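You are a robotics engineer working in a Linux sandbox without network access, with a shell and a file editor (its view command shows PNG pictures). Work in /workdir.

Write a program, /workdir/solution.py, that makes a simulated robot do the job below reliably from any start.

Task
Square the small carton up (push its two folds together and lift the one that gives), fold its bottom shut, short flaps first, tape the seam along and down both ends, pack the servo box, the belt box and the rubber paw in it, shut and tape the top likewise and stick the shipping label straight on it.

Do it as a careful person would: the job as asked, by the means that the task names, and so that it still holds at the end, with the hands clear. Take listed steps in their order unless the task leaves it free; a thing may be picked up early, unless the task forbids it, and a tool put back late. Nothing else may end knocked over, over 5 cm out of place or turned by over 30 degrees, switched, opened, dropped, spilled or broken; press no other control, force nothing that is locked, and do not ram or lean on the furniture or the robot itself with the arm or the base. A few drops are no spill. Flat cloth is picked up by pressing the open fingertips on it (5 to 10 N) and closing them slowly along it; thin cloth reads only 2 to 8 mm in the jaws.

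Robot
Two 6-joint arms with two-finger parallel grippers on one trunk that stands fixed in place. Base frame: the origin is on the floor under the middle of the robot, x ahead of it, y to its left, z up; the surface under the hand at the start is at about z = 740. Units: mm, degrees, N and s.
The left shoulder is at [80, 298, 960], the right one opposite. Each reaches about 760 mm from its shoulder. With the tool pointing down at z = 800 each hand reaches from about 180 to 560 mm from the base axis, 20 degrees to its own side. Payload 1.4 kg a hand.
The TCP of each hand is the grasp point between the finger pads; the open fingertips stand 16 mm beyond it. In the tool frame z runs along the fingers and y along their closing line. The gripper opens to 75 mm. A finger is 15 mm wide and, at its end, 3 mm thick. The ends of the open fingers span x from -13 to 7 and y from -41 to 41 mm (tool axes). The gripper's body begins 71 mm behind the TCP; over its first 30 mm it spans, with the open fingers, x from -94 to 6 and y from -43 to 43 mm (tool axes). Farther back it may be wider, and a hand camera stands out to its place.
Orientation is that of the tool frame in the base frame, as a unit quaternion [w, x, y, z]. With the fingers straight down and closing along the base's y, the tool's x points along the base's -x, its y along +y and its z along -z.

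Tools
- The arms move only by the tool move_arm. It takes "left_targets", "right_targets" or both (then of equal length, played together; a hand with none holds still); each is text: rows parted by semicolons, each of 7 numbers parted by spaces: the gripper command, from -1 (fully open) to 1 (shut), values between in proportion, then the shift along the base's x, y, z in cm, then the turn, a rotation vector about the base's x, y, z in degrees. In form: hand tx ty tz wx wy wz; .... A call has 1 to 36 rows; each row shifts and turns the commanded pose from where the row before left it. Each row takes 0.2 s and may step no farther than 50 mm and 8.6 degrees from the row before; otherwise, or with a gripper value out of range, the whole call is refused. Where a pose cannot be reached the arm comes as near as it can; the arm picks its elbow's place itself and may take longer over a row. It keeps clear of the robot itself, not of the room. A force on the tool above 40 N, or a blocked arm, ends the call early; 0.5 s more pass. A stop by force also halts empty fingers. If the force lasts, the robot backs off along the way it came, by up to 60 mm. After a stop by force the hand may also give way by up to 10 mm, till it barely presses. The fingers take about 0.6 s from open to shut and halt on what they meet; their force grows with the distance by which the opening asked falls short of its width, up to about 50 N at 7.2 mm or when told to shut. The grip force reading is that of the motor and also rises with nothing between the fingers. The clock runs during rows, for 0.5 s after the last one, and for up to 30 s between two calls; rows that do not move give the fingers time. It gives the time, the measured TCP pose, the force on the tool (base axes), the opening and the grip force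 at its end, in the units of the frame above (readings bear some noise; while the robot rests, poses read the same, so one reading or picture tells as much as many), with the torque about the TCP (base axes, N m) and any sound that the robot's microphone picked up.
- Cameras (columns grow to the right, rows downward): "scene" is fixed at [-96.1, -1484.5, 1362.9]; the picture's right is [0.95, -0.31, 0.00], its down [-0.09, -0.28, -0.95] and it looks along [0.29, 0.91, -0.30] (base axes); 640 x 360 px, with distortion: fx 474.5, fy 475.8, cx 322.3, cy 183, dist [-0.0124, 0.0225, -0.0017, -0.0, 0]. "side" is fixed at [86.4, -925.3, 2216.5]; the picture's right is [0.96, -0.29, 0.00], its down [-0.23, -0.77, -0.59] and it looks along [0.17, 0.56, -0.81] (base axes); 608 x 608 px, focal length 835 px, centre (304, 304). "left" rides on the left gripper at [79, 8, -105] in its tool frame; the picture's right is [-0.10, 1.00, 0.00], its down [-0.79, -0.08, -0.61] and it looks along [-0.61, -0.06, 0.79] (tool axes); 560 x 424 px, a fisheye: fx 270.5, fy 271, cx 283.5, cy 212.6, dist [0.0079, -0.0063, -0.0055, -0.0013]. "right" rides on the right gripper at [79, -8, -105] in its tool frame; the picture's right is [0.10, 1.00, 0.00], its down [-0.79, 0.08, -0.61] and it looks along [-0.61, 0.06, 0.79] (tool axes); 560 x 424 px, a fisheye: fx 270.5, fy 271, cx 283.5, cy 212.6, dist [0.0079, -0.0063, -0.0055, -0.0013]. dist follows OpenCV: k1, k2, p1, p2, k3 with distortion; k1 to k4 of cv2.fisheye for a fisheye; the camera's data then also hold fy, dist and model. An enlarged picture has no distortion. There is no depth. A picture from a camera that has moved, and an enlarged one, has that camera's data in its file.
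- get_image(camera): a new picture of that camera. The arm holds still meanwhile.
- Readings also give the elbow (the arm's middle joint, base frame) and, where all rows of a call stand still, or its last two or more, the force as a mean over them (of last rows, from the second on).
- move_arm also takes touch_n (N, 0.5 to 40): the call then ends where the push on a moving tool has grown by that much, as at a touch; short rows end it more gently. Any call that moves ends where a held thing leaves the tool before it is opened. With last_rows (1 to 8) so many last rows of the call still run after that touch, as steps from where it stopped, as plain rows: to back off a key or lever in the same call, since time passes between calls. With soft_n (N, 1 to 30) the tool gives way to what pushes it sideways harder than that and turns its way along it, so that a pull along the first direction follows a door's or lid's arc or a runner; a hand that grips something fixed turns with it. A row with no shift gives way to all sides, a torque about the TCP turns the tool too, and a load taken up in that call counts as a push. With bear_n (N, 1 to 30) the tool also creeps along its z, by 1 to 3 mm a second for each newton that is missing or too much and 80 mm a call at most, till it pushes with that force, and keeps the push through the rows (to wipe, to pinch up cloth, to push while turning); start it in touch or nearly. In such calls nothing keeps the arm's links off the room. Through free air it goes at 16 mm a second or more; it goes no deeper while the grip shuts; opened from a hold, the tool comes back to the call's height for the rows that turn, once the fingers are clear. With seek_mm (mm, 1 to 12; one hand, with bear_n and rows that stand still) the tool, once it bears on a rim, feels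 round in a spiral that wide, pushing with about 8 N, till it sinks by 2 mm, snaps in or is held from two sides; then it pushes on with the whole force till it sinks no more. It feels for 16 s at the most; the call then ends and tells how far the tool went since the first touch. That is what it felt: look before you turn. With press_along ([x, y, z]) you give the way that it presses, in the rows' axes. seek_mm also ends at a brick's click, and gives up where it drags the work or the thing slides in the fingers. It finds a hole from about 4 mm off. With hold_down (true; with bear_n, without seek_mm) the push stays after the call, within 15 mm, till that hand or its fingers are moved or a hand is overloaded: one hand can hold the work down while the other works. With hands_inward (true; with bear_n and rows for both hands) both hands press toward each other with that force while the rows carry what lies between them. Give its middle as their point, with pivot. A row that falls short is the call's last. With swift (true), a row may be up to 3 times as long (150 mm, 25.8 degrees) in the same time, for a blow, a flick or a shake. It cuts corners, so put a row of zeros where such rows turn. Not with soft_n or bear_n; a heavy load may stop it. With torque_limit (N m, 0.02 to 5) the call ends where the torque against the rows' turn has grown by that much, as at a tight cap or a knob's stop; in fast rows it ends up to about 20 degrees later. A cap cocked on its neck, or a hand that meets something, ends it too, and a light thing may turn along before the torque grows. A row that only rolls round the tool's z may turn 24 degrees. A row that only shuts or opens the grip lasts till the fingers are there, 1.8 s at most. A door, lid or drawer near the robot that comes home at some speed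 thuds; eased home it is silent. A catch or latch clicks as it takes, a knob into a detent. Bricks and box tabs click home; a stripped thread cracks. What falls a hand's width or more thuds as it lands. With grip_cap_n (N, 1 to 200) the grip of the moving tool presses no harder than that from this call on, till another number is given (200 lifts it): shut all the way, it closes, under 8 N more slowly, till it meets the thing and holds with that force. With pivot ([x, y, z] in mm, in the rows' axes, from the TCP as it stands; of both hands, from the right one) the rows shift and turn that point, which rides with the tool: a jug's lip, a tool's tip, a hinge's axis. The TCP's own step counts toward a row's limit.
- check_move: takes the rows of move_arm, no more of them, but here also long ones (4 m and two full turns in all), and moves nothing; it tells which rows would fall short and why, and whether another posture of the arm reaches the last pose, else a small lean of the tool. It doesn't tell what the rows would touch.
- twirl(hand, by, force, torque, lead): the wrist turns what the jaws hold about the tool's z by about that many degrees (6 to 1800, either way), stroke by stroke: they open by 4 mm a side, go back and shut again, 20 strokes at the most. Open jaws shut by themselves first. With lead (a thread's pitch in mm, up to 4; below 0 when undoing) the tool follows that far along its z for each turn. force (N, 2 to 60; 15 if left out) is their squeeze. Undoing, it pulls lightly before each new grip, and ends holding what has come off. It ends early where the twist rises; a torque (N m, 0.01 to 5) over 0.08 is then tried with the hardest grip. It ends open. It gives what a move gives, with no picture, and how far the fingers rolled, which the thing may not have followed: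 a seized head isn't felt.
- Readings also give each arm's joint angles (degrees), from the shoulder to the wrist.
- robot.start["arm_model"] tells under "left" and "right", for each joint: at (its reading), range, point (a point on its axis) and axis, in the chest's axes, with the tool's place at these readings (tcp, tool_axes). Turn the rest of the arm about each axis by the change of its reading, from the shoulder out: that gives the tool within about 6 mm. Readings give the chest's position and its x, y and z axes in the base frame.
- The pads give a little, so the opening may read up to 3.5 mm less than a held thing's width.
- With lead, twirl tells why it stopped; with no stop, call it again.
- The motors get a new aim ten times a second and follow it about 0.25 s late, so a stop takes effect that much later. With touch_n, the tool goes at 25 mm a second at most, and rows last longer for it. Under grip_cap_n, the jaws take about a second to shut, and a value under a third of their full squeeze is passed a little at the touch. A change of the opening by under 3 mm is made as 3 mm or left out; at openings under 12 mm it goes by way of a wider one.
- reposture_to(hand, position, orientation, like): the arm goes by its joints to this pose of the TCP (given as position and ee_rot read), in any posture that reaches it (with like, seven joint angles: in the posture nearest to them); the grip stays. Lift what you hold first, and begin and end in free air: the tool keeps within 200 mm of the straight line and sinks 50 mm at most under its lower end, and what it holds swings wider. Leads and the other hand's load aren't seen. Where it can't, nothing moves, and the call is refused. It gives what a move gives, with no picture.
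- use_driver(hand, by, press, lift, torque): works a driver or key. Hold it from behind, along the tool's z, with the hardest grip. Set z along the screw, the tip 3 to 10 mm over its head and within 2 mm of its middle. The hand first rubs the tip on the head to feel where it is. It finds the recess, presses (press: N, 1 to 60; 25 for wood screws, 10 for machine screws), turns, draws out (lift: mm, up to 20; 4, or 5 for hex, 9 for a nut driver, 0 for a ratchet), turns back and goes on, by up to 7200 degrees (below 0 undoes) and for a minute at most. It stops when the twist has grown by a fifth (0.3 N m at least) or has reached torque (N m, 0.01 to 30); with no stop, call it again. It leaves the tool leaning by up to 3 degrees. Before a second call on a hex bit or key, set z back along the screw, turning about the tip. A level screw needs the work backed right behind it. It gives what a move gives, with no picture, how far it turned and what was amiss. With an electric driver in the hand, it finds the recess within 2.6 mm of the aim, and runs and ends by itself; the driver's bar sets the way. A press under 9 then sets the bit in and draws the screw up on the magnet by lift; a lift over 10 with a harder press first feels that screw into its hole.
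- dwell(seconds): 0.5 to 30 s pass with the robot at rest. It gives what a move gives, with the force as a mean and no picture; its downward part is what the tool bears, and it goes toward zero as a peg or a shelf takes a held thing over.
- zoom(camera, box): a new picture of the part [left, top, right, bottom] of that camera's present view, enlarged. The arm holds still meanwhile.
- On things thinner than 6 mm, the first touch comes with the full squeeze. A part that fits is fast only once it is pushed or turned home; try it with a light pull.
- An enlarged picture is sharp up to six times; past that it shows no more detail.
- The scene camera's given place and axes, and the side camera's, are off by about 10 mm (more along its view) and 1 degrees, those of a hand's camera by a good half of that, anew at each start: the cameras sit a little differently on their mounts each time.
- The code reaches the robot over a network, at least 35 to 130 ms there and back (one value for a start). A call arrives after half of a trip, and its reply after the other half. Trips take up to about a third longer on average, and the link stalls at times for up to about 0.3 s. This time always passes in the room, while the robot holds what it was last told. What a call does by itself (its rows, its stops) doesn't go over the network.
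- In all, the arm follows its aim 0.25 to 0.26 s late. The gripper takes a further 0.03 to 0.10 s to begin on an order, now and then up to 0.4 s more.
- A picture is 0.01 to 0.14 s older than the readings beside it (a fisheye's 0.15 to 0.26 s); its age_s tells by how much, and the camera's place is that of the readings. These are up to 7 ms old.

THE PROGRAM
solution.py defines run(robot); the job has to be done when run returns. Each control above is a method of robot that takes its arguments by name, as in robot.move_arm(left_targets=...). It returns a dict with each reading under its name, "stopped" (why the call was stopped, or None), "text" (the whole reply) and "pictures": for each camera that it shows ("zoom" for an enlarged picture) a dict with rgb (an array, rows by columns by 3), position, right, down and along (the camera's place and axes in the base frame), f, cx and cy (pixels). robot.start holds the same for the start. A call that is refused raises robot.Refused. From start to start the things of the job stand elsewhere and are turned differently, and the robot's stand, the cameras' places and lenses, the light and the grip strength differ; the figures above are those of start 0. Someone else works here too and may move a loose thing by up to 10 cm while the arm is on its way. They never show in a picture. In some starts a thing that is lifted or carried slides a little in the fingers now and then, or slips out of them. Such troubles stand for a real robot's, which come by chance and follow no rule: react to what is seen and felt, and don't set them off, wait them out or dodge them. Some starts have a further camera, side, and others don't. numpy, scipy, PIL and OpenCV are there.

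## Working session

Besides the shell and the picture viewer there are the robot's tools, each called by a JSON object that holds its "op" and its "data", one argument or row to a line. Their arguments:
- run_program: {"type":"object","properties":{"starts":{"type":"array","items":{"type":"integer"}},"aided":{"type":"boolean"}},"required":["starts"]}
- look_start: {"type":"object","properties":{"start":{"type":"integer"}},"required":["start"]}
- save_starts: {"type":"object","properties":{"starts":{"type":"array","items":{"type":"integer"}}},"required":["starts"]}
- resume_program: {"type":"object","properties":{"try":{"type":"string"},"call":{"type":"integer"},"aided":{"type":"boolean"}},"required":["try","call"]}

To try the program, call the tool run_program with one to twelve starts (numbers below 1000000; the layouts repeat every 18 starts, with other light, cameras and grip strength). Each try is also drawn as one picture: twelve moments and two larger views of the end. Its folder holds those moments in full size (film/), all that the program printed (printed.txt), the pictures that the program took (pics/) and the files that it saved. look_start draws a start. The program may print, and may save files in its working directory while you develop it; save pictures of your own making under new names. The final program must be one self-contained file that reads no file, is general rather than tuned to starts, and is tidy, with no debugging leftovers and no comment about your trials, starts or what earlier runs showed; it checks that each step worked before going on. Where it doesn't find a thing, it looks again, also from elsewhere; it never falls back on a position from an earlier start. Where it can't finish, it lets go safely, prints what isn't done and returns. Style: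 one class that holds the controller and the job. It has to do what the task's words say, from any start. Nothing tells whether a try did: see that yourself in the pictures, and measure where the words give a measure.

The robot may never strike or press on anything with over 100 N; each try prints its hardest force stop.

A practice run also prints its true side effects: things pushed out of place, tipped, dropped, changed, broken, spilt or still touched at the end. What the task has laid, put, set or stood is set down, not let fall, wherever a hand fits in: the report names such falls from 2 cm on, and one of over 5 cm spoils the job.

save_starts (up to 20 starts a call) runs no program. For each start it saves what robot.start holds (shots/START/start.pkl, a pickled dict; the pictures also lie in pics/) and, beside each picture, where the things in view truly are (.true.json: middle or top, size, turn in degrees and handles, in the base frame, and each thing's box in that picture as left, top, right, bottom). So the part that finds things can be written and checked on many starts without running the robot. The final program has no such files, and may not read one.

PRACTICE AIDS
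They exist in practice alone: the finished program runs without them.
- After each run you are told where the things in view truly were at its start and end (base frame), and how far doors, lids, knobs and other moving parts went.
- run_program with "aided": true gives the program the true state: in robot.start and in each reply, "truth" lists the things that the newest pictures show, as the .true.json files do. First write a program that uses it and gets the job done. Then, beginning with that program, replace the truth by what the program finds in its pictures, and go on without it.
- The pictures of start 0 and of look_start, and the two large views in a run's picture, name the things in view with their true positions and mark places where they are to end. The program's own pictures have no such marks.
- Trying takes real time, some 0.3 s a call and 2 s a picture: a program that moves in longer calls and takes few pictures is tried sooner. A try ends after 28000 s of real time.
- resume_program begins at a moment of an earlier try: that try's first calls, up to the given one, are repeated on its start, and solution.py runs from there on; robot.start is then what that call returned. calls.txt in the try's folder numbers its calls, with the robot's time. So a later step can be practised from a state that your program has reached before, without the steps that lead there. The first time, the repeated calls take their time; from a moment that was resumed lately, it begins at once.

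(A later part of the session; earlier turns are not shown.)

{"op": "run_program", "data": {
  "starts": [65,60,54,57,55,64,61,62,63,66,69,71],
  "aided": true
}}

```text
start 65: the program ran to its end; ended at 1671 s after 817 calls; force stops 0; side effects: none; picture: runs/083_start65/film.png
truly, at the start (base frame, mm): small carton middle [446.0, -114.0, 742.0], turned -115.0 degrees; servo box middle [414.0, 139.0, 764.0], turned 98.0 degrees; small carton inside top [408.0, -96.0, 818.0], turned -115.0 degrees; belt box middle [328.0, 183.0, 761.0], turned 93.0 degrees; rubber paw middle [403.0, 242.0, 764.0], turned -85.0 degrees; shipping label middle [560.0, 187.0, 815.0], turned -85.0 degrees; order board middle [372.0, 187.0, 744.0], turned 95.0 degrees; small carton front bottom flap middle [368.0, -77.0, 742.0], turned to 0.0 degrees (shut 90.0, open 0.0); small carton left bottom flap middle [387.0, -47.0, 748.0], turned to 0.0 degrees (shut 90.0, open 0.0); small carton back bottom flap middle [304.0, -213.0, 751.0], turned to 0.0 degrees (shut 90.0, open 0.0); small carton right bottom flap middle [292.0, -246.0, 744.0], turned to -0.0 degrees (shut 90.0, open 0.0); small carton left wall middle [461.0, -82.0, 748.0], turned to 2.0 degrees (shut 90.0, open 0.0); label feeder middle [586.0, 190.0, 777.0], turned -85.0 degrees; small carton back wall middle [382.0, -250.0, 751.0], turned to 178.0 degrees (shut 90.0, open 0.0); small carton right wall middle [367.0, -282.0, 744.0], turned to 2.0 degrees (shut 90.0, open 0.0); small carton left top flap middle [536.0, -118.0, 748.0], turned to 0.0 degrees (shut 90.0, open 0.0)
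truly, at the end (base frame, mm): small carton middle [491.0, -32.0, 790.0], turned -46.0 degrees; servo box middle [419.0, -100.0, 761.0], turned 136.0 degrees; small carton inside top [436.0, -85.0, 748.0], turned -46.0 degrees; belt box middle [465.0, -59.0, 760.0], turned -48.0 degrees; rubber paw middle [421.0, -99.0, 794.0], turned 138.0 degrees; shipping label middle [417.0, -108.0, 840.0], turned -136.0 degrees; small carton left top flap middle [388.0, -33.0, 828.0], turned to 98.8 degrees (shut 90.0, open 0.0); small carton front top flap middle [464.0, -58.0, 838.0], turned to 90.4 degrees (shut 90.0, open 0.0); small carton back top flap middle [412.0, -116.0, 838.0], turned to 90.3 degrees (shut 90.0, open 0.0); small carton right top flap middle [488.0, -142.0, 829.0], turned to 97.1 degrees (shut 90.0, open 0.0); small carton left wall middle [361.0, -6.0, 790.0], turned to 87.4 degrees (shut 90.0, open 0.0); small carton back wall middle [385.0, -143.0, 790.0], turned to 92.6 degrees (shut 90.0, open 0.0); red tape gun middle [451.0, -444.0, 769.0], turned 1.0 degrees; small carton left bottom flap middle [388.0, -33.0, 745.0], turned to 89.7 degrees (shut 90.0, open 0.0); small carton front bottom flap middle [464.0, -58.0, 742.0], turned to 90.0 degrees (shut 90.0, open 0.0); small carton right wall middle [515.0, -168.0, 790.0], turned to 87.4 degrees (shut 90.0, open 0.0)
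truly, parts that move: small carton front bottom flap turns from 90 (shut) to 0 (open) degrees: 0 at the start, -20.9 to 90.6 on the way, 90 at the end; small carton left bottom flap turns from 90 (shut) to 0 (open) degrees: 0 at the start, 0 to 169.9 on the way, 89.7 at the end; small carton back bottom flap turns from 90 (shut) to 0 (open) degrees: 0 at the start, -13.6 to 90.5 on the way, 90 at the end; small carton right bottom flap turns from 90 (shut) to 0 (open) degrees: -0 at the start, -2.8 to 170.3 on the way, 89.7 at the end; small carton left wall turns from 90 (shut) to 0 (open) degrees: 2 at the start, 2 to 135 on the way, 87.4 at the end; small carton back wall turns from 90 (shut) to 0 (open) degrees: 178 at the start, 45 to 178 on the way, 92.6 at the end; small carton right wall turns from 90 (shut) to 0 (open) degrees: 2 at the start, 2 to 135 on the way, 87.4 at the end; small carton left top flap turns from 90 (shut) to 0 (open) degrees: 0 at the start, 0 to 169.3 on the way, 98.8 at the end
The carton is packed, taped and labelled.

start 60: the program ran to its end; ended at 1652 s after 802 calls; force stops 0; side effects: none; picture: runs/083_start60/film.png
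truly, at the start (base frame, mm): small carton middle [481.0, -59.0, 742.0], turned -98.0 degrees; servo box middle [397.0, 209.0, 764.0], turned 69.0 degrees; small carton inside top [439.0, -53.0, 818.0], turned -98.0 degrees; belt box middle [343.0, 290.0, 761.0], turned 64.0 degrees; rubber paw middle [437.0, 305.0, 764.0], turned -114.0 degrees; shipping label middle [577.0, 179.0, 815.0], turned -95.0 degrees; order board middle [383.0, 272.0, 744.0], turned 66.0 degrees; small carton front bottom flap middle [396.0, -47.0, 742.0], turned to 0.0 degrees (shut 90.0, open 0.0); small carton left bottom flap middle [404.0, -13.0, 748.0], turned to 0.0 degrees (shut 90.0, open 0.0); small carton back bottom flap middle [375.0, -195.0, 751.0], turned to 0.0 degrees (shut 90.0, open 0.0); small carton right bottom flap middle [374.0, -231.0, 744.0], turned to -0.0 degrees (shut 90.0, open 0.0); small carton left wall middle [486.0, -24.0, 748.0], turned to 2.0 degrees (shut 90.0, open 0.0); small carton back wall middle [461.0, -207.0, 751.0], turned to 178.0 degrees (shut 90.0, open 0.0); small carton right wall middle [456.0, -242.0, 744.0], turned to 2.0 degrees (shut 90.0, open 0.0); small carton left top flap middle [567.0, -35.0, 748.0], turned to 0.0 degrees (shut 90.0, open 0.0); small carton front top flap middle [567.0, -70.0, 742.0], turned to 0.0 degrees (shut 90.0, open 0.0)
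truly, at the end (base frame, mm): small carton middle [480.0, -20.0, 790.0], turned -48.0 degrees; servo box middle [407.0, -94.0, 759.0], turned -45.0 degrees; small carton inside top [423.0, -71.0, 748.0], turned -48.0 degrees; belt box middle [450.0, -51.0, 760.0], turned 131.0 degrees; shipping label middle [406.0, -93.0, 840.0], turned -137.0 degrees; small carton front top flap middle [451.0, -46.0, 838.0], turned to 90.5 degrees (shut 90.0, open 0.0); small carton left top flap middle [376.0, -18.0, 828.0], turned to 99.1 degrees (shut 90.0, open 0.0); small carton back top flap middle [399.0, -102.0, 838.0], turned to 90.3 degrees (shut 90.0, open 0.0); small carton left wall middle [350.0, 9.0, 790.0], turned to 87.4 degrees (shut 90.0, open 0.0); small carton right top flap middle [474.0, -130.0, 828.0], turned to 99.0 degrees (shut 90.0, open 0.0); small carton back wall middle [370.0, -128.0, 790.0], turned to 92.6 degrees (shut 90.0, open 0.0); red tape gun middle [437.0, -454.0, 769.0], turned -7.0 degrees; small carton left bottom flap middle [377.0, -18.0, 745.0], turned to 89.7 degrees (shut 90.0, open 0.0); small carton front bottom flap middle [451.0, -46.0, 742.0], turned to 90.0 degrees (shut 90.0, open 0.0); small carton right wall middle [500.0, -157.0, 790.0], turned to 87.4 degrees (shut 90.0, open 0.0); small carton back bottom flap middle [399.0, -102.0, 742.0], turned to 90.0 degrees (shut 90.0, open 0.0)
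truly, parts that move: small carton front bottom flap turns from 90 (shut) to 0 (open) degrees: 0 at the start, -19.5 to 90.6 on the way, 90 at the end; small carton left bottom flap turns from 90 (shut) to 0 (open) degrees: 0 at the start, 0 to 170.2 on the way, 89.7 at the end; small carton back bottom flap turns from 90 (shut) to 0 (open) degrees: 0 at the start, -13.5 to 90.4 on the way, 90 at the end; small carton right bottom flap turns from 90 (shut) to 0 (open) degrees: -0 at the start, -2 to 169.9 on the way, 89.7 at the end; small carton left wall turns from 90 (shut) to 0 (open) degrees: 2 at the start, 2 to 135 on the way, 87.4 at the end; small carton back wall turns from 90 (shut) to 0 (open) degrees: 178 at the start, 45 to 178 on the way, 92.6 at the end; small carton right wall turns from 90 (shut) to 0 (open) degrees: 2 at the start, 2 to 135 on the way, 87.4 at the end; small carton left top flap turns from 90 (shut) to 0 (open) degrees: 0 at the start, -1.4 to 170.2 on the way, 99.1 at the end
The carton is packed, taped and labelled.

start 54: the program ran to its end; ended at 1672 s after 852 calls; force stops 1, the hardest at 42 N; side effects: none; picture: runs/083_start54/film.png
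truly, at the start (base frame, mm): small carton middle [419.0, -71.0, 742.0], turned -84.0 degrees; servo box middle [389.0, 237.0, 764.0], turned 114.0 degrees; small carton inside top [378.0, -75.0, 818.0], turned -84.0 degrees; belt box middle [294.0, 255.0, 761.0], turned 109.0 degrees; rubber paw middle [349.0, 333.0, 764.0], turned -69.0 degrees; shipping label middle [541.0, 209.0, 815.0], turned -98.0 degrees; small carton left bottom flap middle [334.0, -44.0, 748.0], turned to 0.0 degrees (shut 90.0, open 0.0); small carton front bottom flap middle [333.0, -80.0, 742.0], turned to 0.0 degrees (shut 90.0, open 0.0); small carton left wall middle [416.0, -36.0, 748.0], turned to 2.0 degrees (shut 90.0, open 0.0); order board middle [335.0, 271.0, 744.0], turned 111.0 degrees; small carton back bottom flap middle [348.0, -229.0, 751.0], turned to 0.0 degrees (shut 90.0, open 0.0); small carton left top flap middle [498.0, -28.0, 748.0], turned to 0.0 degrees (shut 90.0, open 0.0); small carton front top flap middle [505.0, -63.0, 742.0], turned to 0.0 degrees (shut 90.0, open 0.0); small carton back wall middle [434.0, -220.0, 751.0], turned to 178.0 degrees (shut 90.0, open 0.0); label feeder middle [567.0, 205.0, 777.0], turned -98.0 degrees; small carton back top flap middle [520.0, -212.0, 751.0], turned to 0.0 degrees (shut 90.0, open 0.0)
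truly, at the end (base frame, mm): small carton middle [473.0, -21.0, 790.0], turned -48.0 degrees; small carton inside top [416.0, -72.0, 748.0], turned -48.0 degrees; belt box middle [444.0, -49.0, 760.0], turned -47.0 degrees; rubber paw middle [408.0, -88.0, 792.0], turned -25.0 degrees; shipping label middle [397.0, -95.0, 840.0], turned -137.0 degrees; small carton left top flap middle [369.0, -18.0, 828.0], turned to 98.8 degrees (shut 90.0, open 0.0); small carton front top flap middle [445.0, -46.0, 838.0], turned to 90.5 degrees (shut 90.0, open 0.0); small carton back top flap middle [392.0, -103.0, 838.0], turned to 90.3 degrees (shut 90.0, open 0.0); small carton right top flap middle [466.0, -130.0, 830.0], turned to 96.9 degrees (shut 90.0, open 0.0); small carton left wall middle [343.0, 8.0, 790.0], turned to 87.4 degrees (shut 90.0, open 0.0); small carton back wall middle [363.0, -128.0, 790.0], turned to 92.6 degrees (shut 90.0, open 0.0); red tape gun middle [398.0, -504.0, 769.0], turned 8.0 degrees; small carton left bottom flap middle [370.0, -19.0, 745.0], turned to 89.7 degrees (shut 90.0, open 0.0); small carton front bottom flap middle [445.0, -46.0, 742.0], turned to 90.0 degrees (shut 90.0, open 0.0); small carton back bottom flap middle [392.0, -103.0, 742.0], turned to 90.0 degrees (shut 90.0, open 0.0); small carton right wall middle [493.0, -158.0, 790.0], turned to 87.4 degrees (shut 90.0, open 0.0)
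truly, parts that move: small carton left bottom flap turns from 90 (shut) to 0 (open) degrees: 0 at the start, 0 to 169.7 on the way, 89.7 at the end; small carton front bottom flap turns from 90 (shut) to 0 (open) degrees: 0 at the start, -19.6 to 90.6 on the way, 90 at the end; small carton left wall turns from 90 (shut) to 0 (open) degrees: 2 at the start, 2 to 135 on the way, 87.4 at the end; small carton back bottom flap turns from 90 (shut) to 0 (open) degrees: 0 at the start, -12.6 to 90.5 on the way, 90 at the end; small carton left top flap turns from 90 (shut) to 0 (open) degrees: 0 at the start, 0 to 169.4 on the way, 98.8 at the end; small carton front top flap turns from 90 (shut) to 0 (open) degrees: 0 at the start, -16.3 to 90.5 on the way, 90.5 at the end; small carton back wall turns from 90 (shut) to 0 (open) degrees: 178 at the start, 45 to 178 on the way, 92.6 at the end; small carton back top flap turns from 90 (shut) to 0 (open) degrees: 0 at the start, -19.6 to 90.5 on the way, 90.3 at the end
Trouble: a move ended early: stopped in row 2 (left hand): the force on the tool passed its limit at 42 N (the readings are from after the stop); the commanded pose is now the measured one.
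The carton is packed, taped and labelled.

start 57: the program ran to its end; ended at 1697 s after 817 calls; force stops 0; side effects: none; picture: runs/083_start57/film.png
truly, at the start (base frame, mm): small carton middle [519.0, -22.0, 742.0], turned -100.0 degrees; servo box middle [503.0, 239.0, 764.0], turned 174.0 degrees; small carton inside top [477.0, -15.0, 818.0], turned -100.0 degrees; belt box middle [438.0, 167.0, 761.0], turned 169.0 degrees; rubber paw middle [400.0, 254.0, 764.0], turned -9.0 degrees; shipping label middle [602.0, 255.0, 815.0], turned -90.0 degrees; small carton back bottom flap middle [407.0, -155.0, 751.0], turned to 0.0 degrees (shut 90.0, open 0.0); small carton right bottom flap middle [405.0, -190.0, 744.0], turned to -0.0 degrees (shut 90.0, open 0.0); small carton front bottom flap middle [434.0, -7.0, 742.0], turned to 0.0 degrees (shut 90.0, open 0.0); small carton left bottom flap middle [444.0, 27.0, 748.0], turned to 0.0 degrees (shut 90.0, open 0.0); small carton back wall middle [492.0, -170.0, 751.0], turned to 178.0 degrees (shut 90.0, open 0.0); small carton right wall middle [486.0, -205.0, 744.0], turned to 2.0 degrees (shut 90.0, open 0.0); order board middle [445.0, 210.0, 744.0], turned 171.0 degrees; small carton left wall middle [525.0, 12.0, 748.0], turned to 2.0 degrees (shut 90.0, open 0.0); small carton back top flap middle [577.0, -185.0, 751.0], turned to 0.0 degrees (shut 90.0, open 0.0); small carton right top flap middle [567.0, -219.0, 744.0], turned to -0.0 degrees (shut 90.0, open 0.0)
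truly, at the end (base frame, mm): small carton middle [488.0, -11.0, 790.0], turned -48.0 degrees; small carton inside top [430.0, -62.0, 748.0], turned -48.0 degrees; belt box middle [456.0, -41.0, 760.0], turned -51.0 degrees; rubber paw middle [420.0, -83.0, 792.0], turned -146.0 degrees; shipping label middle [408.0, -82.0, 840.0], turned -137.0 degrees; small carton left top flap middle [384.0, -8.0, 829.0], turned to 98.5 degrees (shut 90.0, open 0.0); small carton front top flap middle [459.0, -37.0, 838.0], turned to 90.4 degrees (shut 90.0, open 0.0); small carton back top flap middle [406.0, -93.0, 838.0], turned to 90.3 degrees (shut 90.0, open 0.0); small carton left wall middle [358.0, 19.0, 790.0], turned to 87.5 degrees (shut 90.0, open 0.0); small carton right top flap middle [481.0, -121.0, 829.0], turned to 98.4 degrees (shut 90.0, open 0.0); small carton back wall middle [377.0, -118.0, 790.0], turned to 92.5 degrees (shut 90.0, open 0.0); red tape gun middle [512.0, -445.0, 769.0], turned 6.0 degrees; small carton left bottom flap middle [385.0, -9.0, 745.0], turned to 89.7 degrees (shut 90.0, open 0.0); small carton front bottom flap middle [459.0, -37.0, 742.0], turned to 90.0 degrees (shut 90.0, open 0.0); small carton right wall middle [507.0, -148.0, 790.0], turned to 87.5 degrees (shut 90.0, open 0.0); small carton back bottom flap middle [406.0, -93.0, 742.0], turned to 90.0 degrees (shut 90.0, open 0.0)
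truly, parts that move: small carton back bottom flap turns from 90 (shut) to 0 (open) degrees: 0 at the start, -13.1 to 90.6 on the way, 90 at the end; small carton right bottom flap turns from 90 (shut) to 0 (open) degrees: -0 at the start, -1.9 to 170.9 on the way, 89.7 at the end; small carton front bottom flap turns from 90 (shut) to 0 (open) degrees: 0 at the start, -20 to 90.6 on the way, 90 at the end; small carton left bottom flap turns from 90 (shut) to 0 (open) degrees: 0 at the start, 0 to 169.1 on the way, 89.7 at the end; small carton back wall turns from 90 (shut) to 0 (open) degrees: 178 at the start, 45 to 178 on the way, 92.5 at the end; small carton right wall turns from 90 (shut) to 0 (open) degrees: 2 at the start, 2 to 135 on the way, 87.5 at the end; small carton left wall turns from 90 (shut) to 0 (open) degrees: 2 at the start, 2 to 135 on the way, 87.5 at the end; small carton back top flap turns from 90 (shut) to 0 (open) degrees: 0 at the start, -19.9 to 90.6 on the way, 90.3 at the end
The carton is packed, taped and labelled.

start 55: the program ran to its end; ended at 1841 s after 914 calls; force stops 1, the hardest at 40 N; side effects: none; picture: runs/083_start55/film.png
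truly, at the start (base frame, mm): small carton middle [496.0, -90.0, 742.0], turned -97.0 degrees; servo box middle [398.0, 124.0, 764.0], turned 80.0 degrees; small carton inside top [454.0, -85.0, 818.0], turned -97.0 degrees; belt box middle [330.0, 193.0, 761.0], turned 75.0 degrees; rubber paw middle [419.0, 226.0, 764.0], turned -103.0 degrees; shipping label middle [556.0, 227.0, 815.0], turned -91.0 degrees; order board middle [373.0, 183.0, 744.0], turned 77.0 degrees; small carton left bottom flap middle [418.0, -45.0, 748.0], turned to 0.0 degrees (shut 90.0, open 0.0); small carton front bottom flap middle [410.0, -80.0, 742.0], turned to 0.0 degrees (shut 90.0, open 0.0); small carton back bottom flap middle [391.0, -228.0, 751.0], turned to 0.0 degrees (shut 90.0, open 0.0); small carton left wall middle [500.0, -56.0, 748.0], turned to 2.0 degrees (shut 90.0, open 0.0); small carton right bottom flap middle [391.0, -264.0, 744.0], turned to -0.0 degrees (shut 90.0, open 0.0); small carton back wall middle [477.0, -239.0, 751.0], turned to 178.0 degrees (shut 90.0, open 0.0); label feeder middle [582.0, 227.0, 777.0], turned -91.0 degrees; small carton right wall middle [472.0, -274.0, 744.0], turned to 2.0 degrees (shut 90.0, open 0.0); small carton left top flap middle [582.0, -66.0, 748.0], turned to 0.0 degrees (shut 90.0, open 0.0)
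truly, at the end (base frame, mm): small carton middle [502.0, -48.0, 790.0], turned -47.0 degrees; servo box middle [425.0, -121.0, 759.0], turned 139.0 degrees; small carton inside top [446.0, -100.0, 748.0], turned -47.0 degrees; belt box middle [477.0, -79.0, 760.0], turned -46.0 degrees; rubber paw middle [429.0, -113.0, 792.0], turned 153.0 degrees; shipping label middle [425.0, -124.0, 840.0], turned -135.0 degrees; small carton left top flap middle [398.0, -47.0, 828.0], turned to 98.7 degrees (shut 90.0, open 0.0); small carton front top flap middle [474.0, -74.0, 838.0], turned to 90.4 degrees (shut 90.0, open 0.0); small carton back top flap middle [422.0, -131.0, 838.0], turned to 90.3 degrees (shut 90.0, open 0.0); small carton right top flap middle [497.0, -157.0, 830.0], turned to 96.1 degrees (shut 90.0, open 0.0); small carton left wall middle [371.0, -21.0, 790.0], turned to 87.5 degrees (shut 90.0, open 0.0); small carton back wall middle [394.0, -157.0, 790.0], turned to 92.5 degrees (shut 90.0, open 0.0); small carton left bottom flap middle [399.0, -48.0, 745.0], turned to 89.7 degrees (shut 90.0, open 0.0); red tape gun middle [480.0, -438.0, 769.0], turned 5.0 degrees; small carton front bottom flap middle [474.0, -74.0, 742.0], turned to 90.0 degrees (shut 90.0, open 0.0); small carton back bottom flap middle [422.0, -131.0, 742.0], turned to 90.0 degrees (shut 90.0, open 0.0)
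truly, parts that move: small carton left bottom flap turns from 90 (shut) to 0 (open) degrees: 0 at the start, 0 to 167.2 on the way, 89.7 at the end; small carton front bottom flap turns from 90 (shut) to 0 (open) degrees: 0 at the start, -19.9 to 90.5 on the way, 90 at the end; small carton back bottom flap turns from 90 (shut) to 0 (open) degrees: 0 at the start, -13.8 to 90.5 on the way, 90 at the end; small carton left wall turns from 90 (shut) to 0 (open) degrees: 2 at the start, 2 to 135 on the way, 87.5 at the end; small carton right bottom flap turns from 90 (shut) to 0 (open) degrees: -0 at the start, -2.3 to 169.7 on the way, 89.7 at the end; small carton back wall turns from 90 (shut) to 0 (open) degrees: 178 at the start, 45 to 178 on the way, 92.5 at the end; small carton right wall turns from 90 (shut) to 0 (open) degrees: 2 at the start, 2 to 135 on the way, 87.5 at the end; small carton left top flap turns from 90 (shut) to 0 (open) degrees: 0 at the start, -0.1 to 168.9 on the way, 98.7 at the end
Trouble: a move ended early: stopped in row 25 (right hand): the force on the tool passed its limit at 40 N (the readings are from after the stop); the commanded pose is now the measured one.
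The carton is packed, taped and labelled.

start 64: the program ran to its end; ended at 1829 s after 889 calls; force stops 0; side effects: none; picture: runs/083_start64/film.png
truly, at the start (base frame, mm): small carton middle [418.0, -88.0, 742.0], turned -108.0 degrees; servo box middle [379.0, 203.0, 764.0], turned -173.0 degrees; small carton inside top [378.0, -74.0, 818.0], turned -108.0 degrees; belt box middle [332.0, 118.0, 761.0], turned -178.0 degrees; rubber paw middle [275.0, 194.0, 764.0], turned 4.0 degrees; shipping label middle [532.0, 200.0, 815.0], turned -113.0 degrees; small carton left bottom flap middle [351.0, -28.0, 748.0], turned to 0.0 degrees (shut 90.0, open 0.0); small carton front bottom flap middle [337.0, -60.0, 742.0], turned to 0.0 degrees (shut 90.0, open 0.0); order board middle [329.0, 162.0, 744.0], turned -176.0 degrees; small carton back bottom flap middle [289.0, -203.0, 751.0], turned to 0.0 degrees (shut 90.0, open 0.0); small carton left wall middle [430.0, -55.0, 748.0], turned to 2.0 degrees (shut 90.0, open 0.0); small carton right bottom flap middle [282.0, -237.0, 744.0], turned to -0.0 degrees (shut 90.0, open 0.0); small carton back wall middle [371.0, -230.0, 751.0], turned to 178.0 degrees (shut 90.0, open 0.0); label feeder middle [556.0, 189.0, 777.0], turned -113.0 degrees; small carton right wall middle [360.0, -263.0, 744.0], turned to 2.0 degrees (shut 90.0, open 0.0); small carton left top flap middle [508.0, -81.0, 748.0], turned to 0.0 degrees (shut 90.0, open 0.0)
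truly, at the end (base frame, mm): small carton middle [476.0, -38.0, 790.0], turned -51.0 degrees; small carton inside top [416.0, -87.0, 748.0], turned -51.0 degrees; belt box middle [447.0, -68.0, 760.0], turned -52.0 degrees; shipping label middle [397.0, -110.0, 840.0], turned -140.0 degrees; small carton left top flap middle [372.0, -31.0, 828.0], turned to 99.2 degrees (shut 90.0, open 0.0); small carton front top flap middle [446.0, -62.0, 838.0], turned to 90.5 degrees (shut 90.0, open 0.0); small carton back top flap middle [390.0, -116.0, 838.0], turned to 90.3 degrees (shut 90.0, open 0.0); small carton left wall middle [347.0, -3.0, 790.0], turned to 87.4 degrees (shut 90.0, open 0.0); small carton right top flap middle [464.0, -148.0, 829.0], turned to 97.7 degrees (shut 90.0, open 0.0); small carton back wall middle [361.0, -140.0, 790.0], turned to 92.6 degrees (shut 90.0, open 0.0); red tape gun middle [435.0, -451.0, 769.0], turned 15.0 degrees; small carton left bottom flap middle [373.0, -31.0, 745.0], turned to 89.7 degrees (shut 90.0, open 0.0); small carton front bottom flap middle [446.0, -62.0, 742.0], turned to 90.0 degrees (shut 90.0, open 0.0); small carton back bottom flap middle [390.0, -116.0, 742.0], turned to 90.0 degrees (shut 90.0, open 0.0); small carton right wall middle [489.0, -176.0, 790.0], turned to 87.4 degrees (shut 90.0, open 0.0); small carton right bottom flap middle [463.0, -147.0, 745.0], turned to 89.7 degrees (shut 90.0, open 0.0)
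truly, parts that move: small carton left bottom flap turns from 90 (shut) to 0 (open) degrees: 0 at the start, 0 to 169.6 on the way, 89.7 at the end; small carton front bottom flap turns from 90 (shut) to 0 (open) degrees: 0 at the start, -20.1 to 90.6 on the way, 90 at the end; small carton back bottom flap turns from 90 (shut) to 0 (open) degrees: 0 at the start, -14 to 90.6 on the way, 90 at the end; small carton left wall turns from 90 (shut) to 0 (open) degrees: 2 at the start, 2 to 135 on the way, 87.4 at the end; small carton right bottom flap turns from 90 (shut) to 0 (open) degrees: -0 at the start, -2.3 to 170.6 on the way, 89.7 at the end; small carton back wall turns from 90 (shut) to 0 (open) degrees: 178 at the start, 45 to 178 on the way, 92.6 at the end; small carton right wall turns from 90 (shut) to 0 (open) degrees: 2 at the start, 2 to 135 on the way, 87.4 at the end; small carton left top flap turns from 90 (shut) to 0 (open) degrees: 0 at the start, 0 to 169.2 on the way, 99.2 at the end
Trouble: the belt box is not in the jaws.
The carton is packed, taped and labelled.

start 61: the program ran to its end; ended at 1777 s after 852 calls; force stops 0; side effects: none; picture: runs/083_start61/film.png
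truly, at the start (base frame, mm): small carton middle [489.0, -31.0, 742.0], turned -83.0 degrees; servo box middle [396.0, 315.0, 764.0], turned -91.0 degrees; small carton inside top [447.0, -37.0, 818.0], turned -83.0 degrees; belt box middle [475.0, 258.0, 761.0], turned -96.0 degrees; rubber paw middle [391.0, 211.0, 764.0], turned 86.0 degrees; shipping label middle [657.0, 262.0, 815.0], turned -120.0 degrees; small carton front bottom flap middle [404.0, -42.0, 742.0], turned to 0.0 degrees (shut 90.0, open 0.0); small carton left bottom flap middle [403.0, -7.0, 748.0], turned to 0.0 degrees (shut 90.0, open 0.0); order board middle [431.0, 261.0, 744.0], turned -94.0 degrees; small carton back bottom flap middle [423.0, -191.0, 751.0], turned to 0.0 degrees (shut 90.0, open 0.0); small carton right bottom flap middle [431.0, -225.0, 744.0], turned to -0.0 degrees (shut 90.0, open 0.0); small carton left wall middle [485.0, 4.0, 748.0], turned to 2.0 degrees (shut 90.0, open 0.0); small carton back wall middle [508.0, -180.0, 751.0], turned to 178.0 degrees (shut 90.0, open 0.0); small carton right wall middle [513.0, -215.0, 744.0], turned to 2.0 degrees (shut 90.0, open 0.0); small carton left top flap middle [566.0, 14.0, 748.0], turned to 0.0 degrees (shut 90.0, open 0.0); small carton front top flap middle [575.0, -20.0, 742.0], turned to 0.0 degrees (shut 90.0, open 0.0)
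truly, at the end (base frame, mm): small carton middle [487.0, -24.0, 790.0], turned -48.0 degrees; servo box middle [389.0, -79.0, 762.0], turned 133.0 degrees; small carton inside top [430.0, -76.0, 748.0], turned -48.0 degrees; belt box middle [457.0, -57.0, 760.0], turned 135.0 degrees; rubber paw middle [404.0, -89.0, 793.0], turned 140.0 degrees; shipping label middle [409.0, -99.0, 840.0], turned -139.0 degrees; small carton left top flap middle [380.0, -21.0, 834.0], turned to 89.9 degrees (shut 90.0, open 0.0); small carton front top flap middle [459.0, -50.0, 838.0], turned to 90.2 degrees (shut 90.0, open 0.0); small carton back top flap middle [402.0, -102.0, 838.0], turned to 90.1 degrees (shut 90.0, open 0.0); small carton left wall middle [354.0, 7.0, 790.0], turned to 89.9 degrees (shut 90.0, open 0.0); small carton right top flap middle [480.0, -131.0, 827.0], turned to 100.9 degrees (shut 90.0, open 0.0); small carton back wall middle [373.0, -128.0, 790.0], turned to 90.1 degrees (shut 90.0, open 0.0); small carton left bottom flap middle [380.0, -21.0, 745.0], turned to 89.7 degrees (shut 90.0, open 0.0); red tape gun middle [523.0, -405.0, 769.0], turned -23.0 degrees; small carton front bottom flap middle [459.0, -50.0, 742.0], turned to 90.0 degrees (shut 90.0, open 0.0); small carton back bottom flap middle [402.0, -102.0, 742.0], turned to 90.0 degrees (shut 90.0, open 0.0)
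truly, parts that move: small carton front bottom flap turns from 90 (shut) to 0 (open) degrees: 0 at the start, -19.1 to 90.6 on the way, 90 at the end; small carton left bottom flap turns from 90 (shut) to 0 (open) degrees: 0 at the start, 0 to 169.5 on the way, 89.7 at the end; small carton back bottom flap turns from 90 (shut) to 0 (open) degrees: 0 at the start, -11.7 to 90.5 on the way, 90 at the end; small carton right bottom flap turns from 90 (shut) to 0 (open) degrees: -0 at the start, -2.5 to 169.2 on the way, 89.7 at the end; small carton left wall turns from 90 (shut) to 0 (open) degrees: 2 at the start, 2 to 135 on the way, 89.9 at the end; small carton back wall turns from 90 (shut) to 0 (open) degrees: 178 at the start, 45 to 178 on the way, 90.1 at the end; small carton right wall turns from 90 (shut) to 0 (open) degrees: 2 at the start, 2 to 135 on the way, 89.9 at the end; small carton left top flap turns from 90 (shut) to 0 (open) degrees: 0 at the start, -0.7 to 135.5 on the way, 89.9 at the end
The carton is packed, taped and labelled.

start 62: the program ran to its end; ended at 1694 s after 807 calls; force stops 0; side effects: none; picture: runs/083_start62/film.png
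truly, at the start (base frame, mm): servo box middle [461.0, 274.0, 764.0], turned 78.0 degrees; small carton inside top [472.0, 6.0, 818.0], turned -103.0 degrees; belt box middle [395.0, 345.0, 761.0], turned 73.0 degrees; rubber paw middle [486.0, 375.0, 764.0], turned -105.0 degrees; shipping label middle [642.0, 326.0, 815.0], turned -92.0 degrees; small carton back bottom flap middle [395.0, -130.0, 751.0], turned to 0.0 degrees (shut 90.0, open 0.0); small carton front bottom flap middle [429.0, 16.0, 742.0], turned to 0.0 degrees (shut 90.0, open 0.0); small carton left bottom flap middle [441.0, 50.0, 748.0], turned to 0.0 degrees (shut 90.0, open 0.0); order board middle [438.0, 334.0, 744.0], turned 75.0 degrees; small carton back wall middle [479.0, -149.0, 751.0], turned to 178.0 degrees (shut 90.0, open 0.0); small carton left wall middle [521.0, 31.0, 748.0], turned to 2.0 degrees (shut 90.0, open 0.0); small carton back top flap middle [563.0, -169.0, 751.0], turned to 0.0 degrees (shut 90.0, open 0.0); small carton front top flap middle [597.0, -23.0, 742.0], turned to 0.0 degrees (shut 90.0, open 0.0); small carton left top flap middle [601.0, 12.0, 748.0], turned to 0.0 degrees (shut 90.0, open 0.0); label feeder middle [668.0, 325.0, 777.0], turned -92.0 degrees
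truly, at the end (base frame, mm): small carton middle [487.0, -17.0, 790.0], turned -48.0 degrees; servo box middle [411.0, -90.0, 759.0], turned -46.0 degrees; small carton inside top [429.0, -69.0, 748.0], turned -48.0 degrees; belt box middle [455.0, -48.0, 760.0], turned 133.0 degrees; rubber paw middle [412.0, -88.0, 792.0], turned -77.0 degrees; shipping label middle [407.0, -87.0, 840.0], turned -138.0 degrees; small carton left top flap middle [383.0, -15.0, 828.0], turned to 98.9 degrees (shut 90.0, open 0.0); small carton back top flap middle [405.0, -99.0, 838.0], turned to 90.3 degrees (shut 90.0, open 0.0); small carton front top flap middle [458.0, -43.0, 838.0], turned to 90.4 degrees (shut 90.0, open 0.0); small carton left wall middle [357.0, 12.0, 790.0], turned to 87.5 degrees (shut 90.0, open 0.0); small carton back wall middle [376.0, -124.0, 790.0], turned to 92.5 degrees (shut 90.0, open 0.0); small carton right top flap middle [480.0, -127.0, 828.0], turned to 99.3 degrees (shut 90.0, open 0.0); red tape gun middle [485.0, -393.0, 769.0], turned -18.0 degrees; small carton left bottom flap middle [384.0, -15.0, 745.0], turned to 89.7 degrees (shut 90.0, open 0.0); small carton back bottom flap middle [405.0, -99.0, 742.0], turned to 90.0 degrees (shut 90.0, open 0.0); small carton front bottom flap middle [458.0, -43.0, 742.0], turned to 90.0 degrees (shut 90.0, open 0.0)
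truly, parts that move: small carton back bottom flap turns from 90 (shut) to 0 (open) degrees: 0 at the start, -13.5 to 90.6 on the way, 90 at the end; small carton front bottom flap turns from 90 (shut) to 0 (open) degrees: 0 at the start, -19.5 to 90.6 on the way, 90 at the end; small carton left bottom flap turns from 90 (shut) to 0 (open) degrees: 0 at the start, 0 to 168.5 on the way, 89.7 at the end; small carton back wall turns from 90 (shut) to 0 (open) degrees: 178 at the start, 45 to 178 on the way, 92.5 at the end; small carton left wall turns from 90 (shut) to 0 (open) degrees: 2 at the start, 2 to 135 on the way, 87.5 at the end; small carton back top flap turns from 90 (shut) to 0 (open) degrees: 0 at the start, -20.8 to 90.6 on the way, 90.3 at the end; small carton front top flap turns from 90 (shut) to 0 (open) degrees: 0 at the start, -16.6 to 90.5 on the way, 90.4 at the end; small carton left top flap turns from 90 (shut) to 0 (open) degrees: 0 at the start, 0 to 168.5 on the way, 98.9 at the end
The carton is packed, taped and labelled.

start 63: the program ran to its end; ended at 1784 s after 888 calls; force stops 0; side effects: none; picture: runs/083_start63/film.png
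truly, at the start (base frame, mm): small carton middle [492.0, 29.0, 742.0], turned -93.0 degrees; servo box middle [386.0, 305.0, 764.0], turned -6.0 degrees; small carton inside top [450.0, 31.0, 818.0], turned -93.0 degrees; belt box middle [450.0, 378.0, 761.0], turned -11.0 degrees; rubber paw middle [489.0, 290.0, 764.0], turned 171.0 degrees; shipping label middle [634.0, 329.0, 815.0], turned -93.0 degrees; small carton back bottom flap middle [399.0, -117.0, 751.0], turned to 0.0 degrees (shut 90.0, open 0.0); small carton front bottom flap middle [406.0, 33.0, 742.0], turned to 0.0 degrees (shut 90.0, open 0.0); small carton left bottom flap middle [411.0, 67.0, 748.0], turned to 0.0 degrees (shut 90.0, open 0.0); small carton back wall middle [485.0, -121.0, 751.0], turned to 178.0 degrees (shut 90.0, open 0.0); order board middle [443.0, 334.0, 744.0], turned -9.0 degrees; small carton left wall middle [493.0, 64.0, 748.0], turned to 2.0 degrees (shut 90.0, open 0.0); small carton back top flap middle [571.0, -125.0, 751.0], turned to 0.0 degrees (shut 90.0, open 0.0); small carton front top flap middle [578.0, 25.0, 742.0], turned to 0.0 degrees (shut 90.0, open 0.0); small carton left top flap middle [576.0, 60.0, 748.0], turned to 0.0 degrees (shut 90.0, open 0.0); label feeder middle [660.0, 328.0, 777.0], turned -93.0 degrees
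truly, at the end (base frame, mm): small carton middle [482.0, -8.0, 790.0], turned -48.0 degrees; servo box middle [406.0, -76.0, 759.0], turned 135.0 degrees; small carton inside top [425.0, -59.0, 748.0], turned -48.0 degrees; belt box middle [452.0, -35.0, 760.0], turned 132.0 degrees; rubber paw middle [410.0, -71.0, 792.0], turned 46.0 degrees; shipping label middle [406.0, -82.0, 840.0], turned -137.0 degrees; small carton front top flap middle [454.0, -34.0, 838.0], turned to 90.3 degrees (shut 90.0, open 0.0); small carton left top flap middle [379.0, -6.0, 828.0], turned to 98.5 degrees (shut 90.0, open 0.0); small carton back top flap middle [401.0, -90.0, 838.0], turned to 90.4 degrees (shut 90.0, open 0.0); small carton right top flap middle [476.0, -118.0, 829.0], turned to 97.6 degrees (shut 90.0, open 0.0); small carton left wall middle [352.0, 21.0, 790.0], turned to 87.4 degrees (shut 90.0, open 0.0); small carton back wall middle [372.0, -116.0, 790.0], turned to 92.6 degrees (shut 90.0, open 0.0); small carton left bottom flap middle [379.0, -6.0, 745.0], turned to 89.7 degrees (shut 90.0, open 0.0); red tape gun middle [530.0, -398.0, 769.0], turned -12.0 degrees; small carton right wall middle [502.0, -145.0, 790.0], turned to 87.4 degrees (shut 90.0, open 0.0); small carton front bottom flap middle [454.0, -34.0, 742.0], turned to 90.0 degrees (shut 90.0, open 0.0)
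truly, parts that move: small carton back bottom flap turns from 90 (shut) to 0 (open) degrees: 0 at the start, -14.9 to 90.5 on the way, 90 at the end; small carton front bottom flap turns from 90 (shut) to 0 (open) degrees: 0 at the start, -21 to 90.6 on the way, 90 at the end; small carton left bottom flap turns from 90 (shut) to 0 (open) degrees: 0 at the start, 0 to 169.7 on the way, 89.7 at the end; small carton back wall turns from 90 (shut) to 0 (open) degrees: 178 at the start, 45 to 178 on the way, 92.6 at the end; small carton left wall turns from 90 (shut) to 0 (open) degrees: 2 at the start, 2 to 135 on the way, 87.4 at the end; small carton back top flap turns from 90 (shut) to 0 (open) degrees: 0 at the start, -20 to 90.6 on the way, 90.4 at the end; small carton front top flap turns from 90 (shut) to 0 (open) degrees: 0 at the start, -16.7 to 90.5 on the way, 90.3 at the end; small carton left top flap turns from 90 (shut) to 0 (open) degrees: 0 at the start, 0 to 168.9 on the way, 98.5 at the end
The carton is packed, taped and labelled.

start 66: the program ran to its end; ended at 1640 s after 848 calls; force stops 0; side effects: none; picture: runs/083_start66/film.png
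truly, at the start (base frame, mm): small carton middle [504.0, -74.0, 742.0], turned -90.0 degrees; servo box middle [426.0, 326.0, 764.0], turned -92.0 degrees; small carton inside top [462.0, -74.0, 818.0], turned -90.0 degrees; belt box middle [503.0, 267.0, 761.0], turned -97.0 degrees; rubber paw middle [419.0, 222.0, 764.0], turned 85.0 degrees; shipping label middle [645.0, 190.0, 815.0], turned -92.0 degrees; small carton left bottom flap middle [422.0, -39.0, 748.0], turned to 0.0 degrees (shut 90.0, open 0.0); small carton front bottom flap middle [418.0, -74.0, 742.0], turned to 0.0 degrees (shut 90.0, open 0.0); order board middle [459.0, 270.0, 744.0], turned -95.0 degrees; small carton back bottom flap middle [417.0, -224.0, 751.0], turned to 0.0 degrees (shut 90.0, open 0.0); small carton left wall middle [504.0, -39.0, 748.0], turned to 2.0 degrees (shut 90.0, open 0.0); small carton right bottom flap middle [421.0, -259.0, 744.0], turned to -0.0 degrees (shut 90.0, open 0.0); small carton back wall middle [504.0, -224.0, 751.0], turned to 178.0 degrees (shut 90.0, open 0.0); small carton right wall middle [504.0, -259.0, 744.0], turned to 2.0 degrees (shut 90.0, open 0.0); small carton left top flap middle [587.0, -39.0, 748.0], turned to 0.0 degrees (shut 90.0, open 0.0); small carton front top flap middle [590.0, -74.0, 742.0], turned to 0.0 degrees (shut 90.0, open 0.0)
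truly, at the end (base frame, mm): small carton middle [485.0, -20.0, 790.0], turned -48.0 degrees; servo box middle [412.0, -91.0, 759.0], turned -46.0 degrees; small carton inside top [427.0, -71.0, 748.0], turned -48.0 degrees; belt box middle [461.0, -52.0, 760.0], turned 132.0 degrees; rubber paw middle [418.0, -90.0, 792.0], turned 138.0 degrees; shipping label middle [408.0, -99.0, 840.0], turned -138.0 degrees; small carton left top flap middle [381.0, -17.0, 828.0], turned to 99.8 degrees (shut 90.0, open 0.0); small carton front top flap middle [456.0, -46.0, 838.0], turned to 90.4 degrees (shut 90.0, open 0.0); small carton back top flap middle [403.0, -102.0, 838.0], turned to 90.3 degrees (shut 90.0, open 0.0); small carton left wall middle [355.0, 10.0, 790.0], turned to 87.4 degrees (shut 90.0, open 0.0); small carton right top flap middle [477.0, -130.0, 830.0], turned to 95.9 degrees (shut 90.0, open 0.0); small carton back wall middle [374.0, -127.0, 790.0], turned to 92.6 degrees (shut 90.0, open 0.0); red tape gun middle [512.0, -423.0, 769.0], turned -7.0 degrees; small carton left bottom flap middle [382.0, -18.0, 745.0], turned to 89.7 degrees (shut 90.0, open 0.0); small carton front bottom flap middle [456.0, -46.0, 742.0], turned to 90.0 degrees (shut 90.0, open 0.0); small carton back bottom flap middle [403.0, -102.0, 742.0], turned to 90.0 degrees (shut 90.0, open 0.0)
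truly, parts that move: small carton left bottom flap turns from 90 (shut) to 0 (open) degrees: 0 at the start, 0 to 169.9 on the way, 89.7 at the end; small carton front bottom flap turns from 90 (shut) to 0 (open) degrees: 0 at the start, -19.5 to 90.5 on the way, 90 at the end; small carton back bottom flap turns from 90 (shut) to 0 (open) degrees: 0 at the start, -14.5 to 90.5 on the way, 90 at the end; small carton left wall turns from 90 (shut) to 0 (open) degrees: 2 at the start, 2 to 135 on the way, 87.4 at the end; small carton right bottom flap turns from 90 (shut) to 0 (open) degrees: -0 at the start, -2.3 to 164.3 on the way, 89.7 at the end; small carton back wall turns from 90 (shut) to 0 (open) degrees: 178 at the start, 45 to 178 on the way, 92.6 at the end; small carton right wall turns from 90 (shut) to 0 (open) degrees: 2 at the start, 2 to 135 on the way, 87.4 at the end; small carton left top flap turns from 90 (shut) to 0 (open) degrees: 0 at the start, 0 to 169.5 on the way, 99.8 at the end
The carton is packed, taped and labelled.

start 69: the program ran to its end; ended at 1734 s after 857 calls; force stops 0; side effects: none; picture: runs/083_start69/film.png
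truly, at the start (base frame, mm): small carton middle [447.0, -85.0, 742.0], turned -97.0 degrees; servo box middle [377.0, 294.0, 764.0], turned -86.0 degrees; small carton inside top [406.0, -80.0, 818.0], turned -97.0 degrees; belt box middle [460.0, 244.0, 761.0], turned -91.0 degrees; rubber paw middle [381.0, 190.0, 764.0], turned 91.0 degrees; shipping label middle [586.0, 211.0, 815.0], turned -72.0 degrees; order board middle [416.0, 243.0, 744.0], turned -89.0 degrees; small carton left bottom flap middle [370.0, -40.0, 748.0], turned to 0.0 degrees (shut 90.0, open 0.0); small carton front bottom flap middle [362.0, -75.0, 742.0], turned to 0.0 degrees (shut 90.0, open 0.0); small carton back bottom flap middle [343.0, -223.0, 751.0], turned to 0.0 degrees (shut 90.0, open 0.0); label feeder middle [610.0, 219.0, 777.0], turned -72.0 degrees; small carton left wall middle [452.0, -51.0, 748.0], turned to 2.0 degrees (shut 90.0, open 0.0); small carton right bottom flap middle [342.0, -259.0, 744.0], turned to -0.0 degrees (shut 90.0, open 0.0); small carton back wall middle [429.0, -234.0, 751.0], turned to 178.0 degrees (shut 90.0, open 0.0); small carton left top flap middle [534.0, -61.0, 748.0], turned to 0.0 degrees (shut 90.0, open 0.0); small carton right wall middle [424.0, -269.0, 744.0], turned to 2.0 degrees (shut 90.0, open 0.0)
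truly, at the end (base frame, mm): small carton middle [485.0, -14.0, 790.0], turned -47.0 degrees; servo box middle [387.0, -61.0, 763.0], turned 133.0 degrees; small carton inside top [429.0, -66.0, 748.0], turned -47.0 degrees; belt box middle [456.0, -43.0, 760.0], turned -45.0 degrees; rubber paw middle [406.0, -77.0, 793.0], turned 152.0 degrees; shipping label middle [404.0, -85.0, 840.0], turned -139.0 degrees; small carton left top flap middle [378.0, -12.0, 834.0], turned to 89.9 degrees (shut 90.0, open 0.0); small carton front top flap middle [457.0, -40.0, 838.0], turned to 90.2 degrees (shut 90.0, open 0.0); small carton back top flap middle [400.0, -93.0, 838.0], turned to 90.2 degrees (shut 90.0, open 0.0); small carton right top flap middle [480.0, -121.0, 826.0], turned to 101.9 degrees (shut 90.0, open 0.0); small carton left wall middle [352.0, 15.0, 790.0], turned to 89.9 degrees (shut 90.0, open 0.0); red tape gun middle [462.0, -456.0, 769.0], turned 13.0 degrees; small carton back wall middle [372.0, -119.0, 790.0], turned to 90.1 degrees (shut 90.0, open 0.0); small carton left bottom flap middle [378.0, -12.0, 745.0], turned to 89.7 degrees (shut 90.0, open 0.0); small carton right wall middle [505.0, -148.0, 790.0], turned to 89.9 degrees (shut 90.0, open 0.0); small carton front bottom flap middle [457.0, -40.0, 742.0], turned to 90.0 degrees (shut 90.0, open 0.0)
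truly, parts that move: small carton left bottom flap turns from 90 (shut) to 0 (open) degrees: 0 at the start, 0 to 169.1 on the way, 89.7 at the end; small carton front bottom flap turns from 90 (shut) to 0 (open) degrees: 0 at the start, -20.6 to 90.6 on the way, 90 at the end; small carton back bottom flap turns from 90 (shut) to 0 (open) degrees: 0 at the start, -12.4 to 90.4 on the way, 90 at the end; small carton left wall turns from 90 (shut) to 0 (open) degrees: 2 at the start, 2 to 135 on the way, 89.9 at the end; small carton right bottom flap turns from 90 (shut) to 0 (open) degrees: -0 at the start, -0.6 to 169.6 on the way, 89.7 at the end; small carton back wall turns from 90 (shut) to 0 (open) degrees: 178 at the start, 45 to 178 on the way, 90.1 at the end; small carton left top flap turns from 90 (shut) to 0 (open) degrees: 0 at the start, -2.3 to 135.4 on the way, 89.9 at the end; small carton right wall turns from 90 (shut) to 0 (open) degrees: 2 at the start, 2 to 135 on the way, 89.9 at the end
Trouble: the servo box is not to be seen.
The carton is packed, taped and labelled.

start 71: the program ran to its end; ended at 1720 s after 832 calls; force stops 1, the hardest at 40 N; side effects: none; picture: runs/083_start71/film.png
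truly, at the start (base frame, mm): servo box middle [446.0, 312.0, 764.0], turned 87.0 degrees; small carton inside top [456.0, 43.0, 818.0], turned -106.0 degrees; belt box middle [369.0, 371.0, 761.0], turned 82.0 degrees; rubber paw middle [454.0, 415.0, 764.0], turned -96.0 degrees; shipping label middle [601.0, 333.0, 815.0], turned -114.0 degrees; small carton back bottom flap middle [372.0, -88.0, 751.0], turned to 0.0 degrees (shut 90.0, open 0.0); small carton front bottom flap middle [413.0, 56.0, 742.0], turned to 0.0 degrees (shut 90.0, open 0.0); small carton right bottom flap middle [366.0, -123.0, 744.0], turned to -0.0 degrees (shut 90.0, open 0.0); small carton left bottom flap middle [427.0, 88.0, 748.0], turned to 0.0 degrees (shut 90.0, open 0.0); small carton back wall middle [455.0, -112.0, 751.0], turned to 178.0 degrees (shut 90.0, open 0.0); small carton right wall middle [445.0, -146.0, 744.0], turned to 2.0 degrees (shut 90.0, open 0.0); small carton left wall middle [506.0, 65.0, 748.0], turned to 2.0 degrees (shut 90.0, open 0.0); order board middle [413.0, 367.0, 744.0], turned 84.0 degrees; small carton back top flap middle [538.0, -136.0, 751.0], turned to 0.0 degrees (shut 90.0, open 0.0); small carton right top flap middle [524.0, -169.0, 744.0], turned to -0.0 degrees (shut 90.0, open 0.0); small carton front top flap middle [579.0, 8.0, 742.0], turned to 0.0 degrees (shut 90.0, open 0.0)
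truly, at the end (base frame, mm): small carton middle [482.0, -9.0, 790.0], turned -48.0 degrees; servo box middle [404.0, -80.0, 759.0], turned -47.0 degrees; small carton inside top [425.0, -60.0, 748.0], turned -48.0 degrees; belt box middle [451.0, -40.0, 760.0], turned 132.0 degrees; rubber paw middle [406.0, -80.0, 792.0], turned -71.0 degrees; shipping label middle [404.0, -84.0, 841.0], turned -138.0 degrees; small carton back top flap middle [401.0, -91.0, 838.0], turned to 90.3 degrees (shut 90.0, open 0.0); small carton left top flap middle [379.0, -7.0, 828.0], turned to 98.8 degrees (shut 90.0, open 0.0); small carton front top flap middle [454.0, -34.0, 838.0], turned to 90.3 degrees (shut 90.0, open 0.0); small carton back wall middle [372.0, -117.0, 790.0], turned to 92.5 degrees (shut 90.0, open 0.0); small carton right top flap middle [476.0, -119.0, 829.0], turned to 98.0 degrees (shut 90.0, open 0.0); small carton left wall middle [352.0, 20.0, 790.0], turned to 87.5 degrees (shut 90.0, open 0.0); red tape gun middle [489.0, -358.0, 769.0], turned 8.0 degrees; small carton back bottom flap middle [401.0, -91.0, 742.0], turned to 90.0 degrees (shut 90.0, open 0.0); small carton left bottom flap middle [379.0, -7.0, 745.0], turned to 89.7 degrees (shut 90.0, open 0.0); small carton right wall middle [502.0, -146.0, 790.0], turned to 87.5 degrees (shut 90.0, open 0.0)
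truly, parts that move: small carton back bottom flap turns from 90 (shut) to 0 (open) degrees: 0 at the start, -12.9 to 90.5 on the way, 90 at the end; small carton front bottom flap turns from 90 (shut) to 0 (open) degrees: 0 at the start, -20.4 to 90.6 on the way, 90 at the end; small carton right bottom flap turns from 90 (shut) to 0 (open) degrees: -0 at the start, -2.3 to 168 on the way, 89.7 at the end; small carton left bottom flap turns from 90 (shut) to 0 (open) degrees: 0 at the start, 0 to 169.5 on the way, 89.7 at the end; small carton back wall turns from 90 (shut) to 0 (open) degrees: 178 at the start, 45 to 178 on the way, 92.5 at the end; small carton right wall turns from 90 (shut) to 0 (open) degrees: 2 at the start, 2 to 135 on the way, 87.5 at the end; small carton left wall turns from 90 (shut) to 0 (open) degrees: 2 at the start, 2 to 135 on the way, 87.5 at the end; small carton back top flap turns from 90 (shut) to 0 (open) degrees: 0 at the start, -20.2 to 90.6 on the way, 90.3 at the end
Trouble: a move ended early: stopped in row 21 (right hand): the force on the tool passed its limit at 40 N (the readings are from after the stop); the commanded pose is now the measured one.
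The carton is packed, taped and labelled.
```

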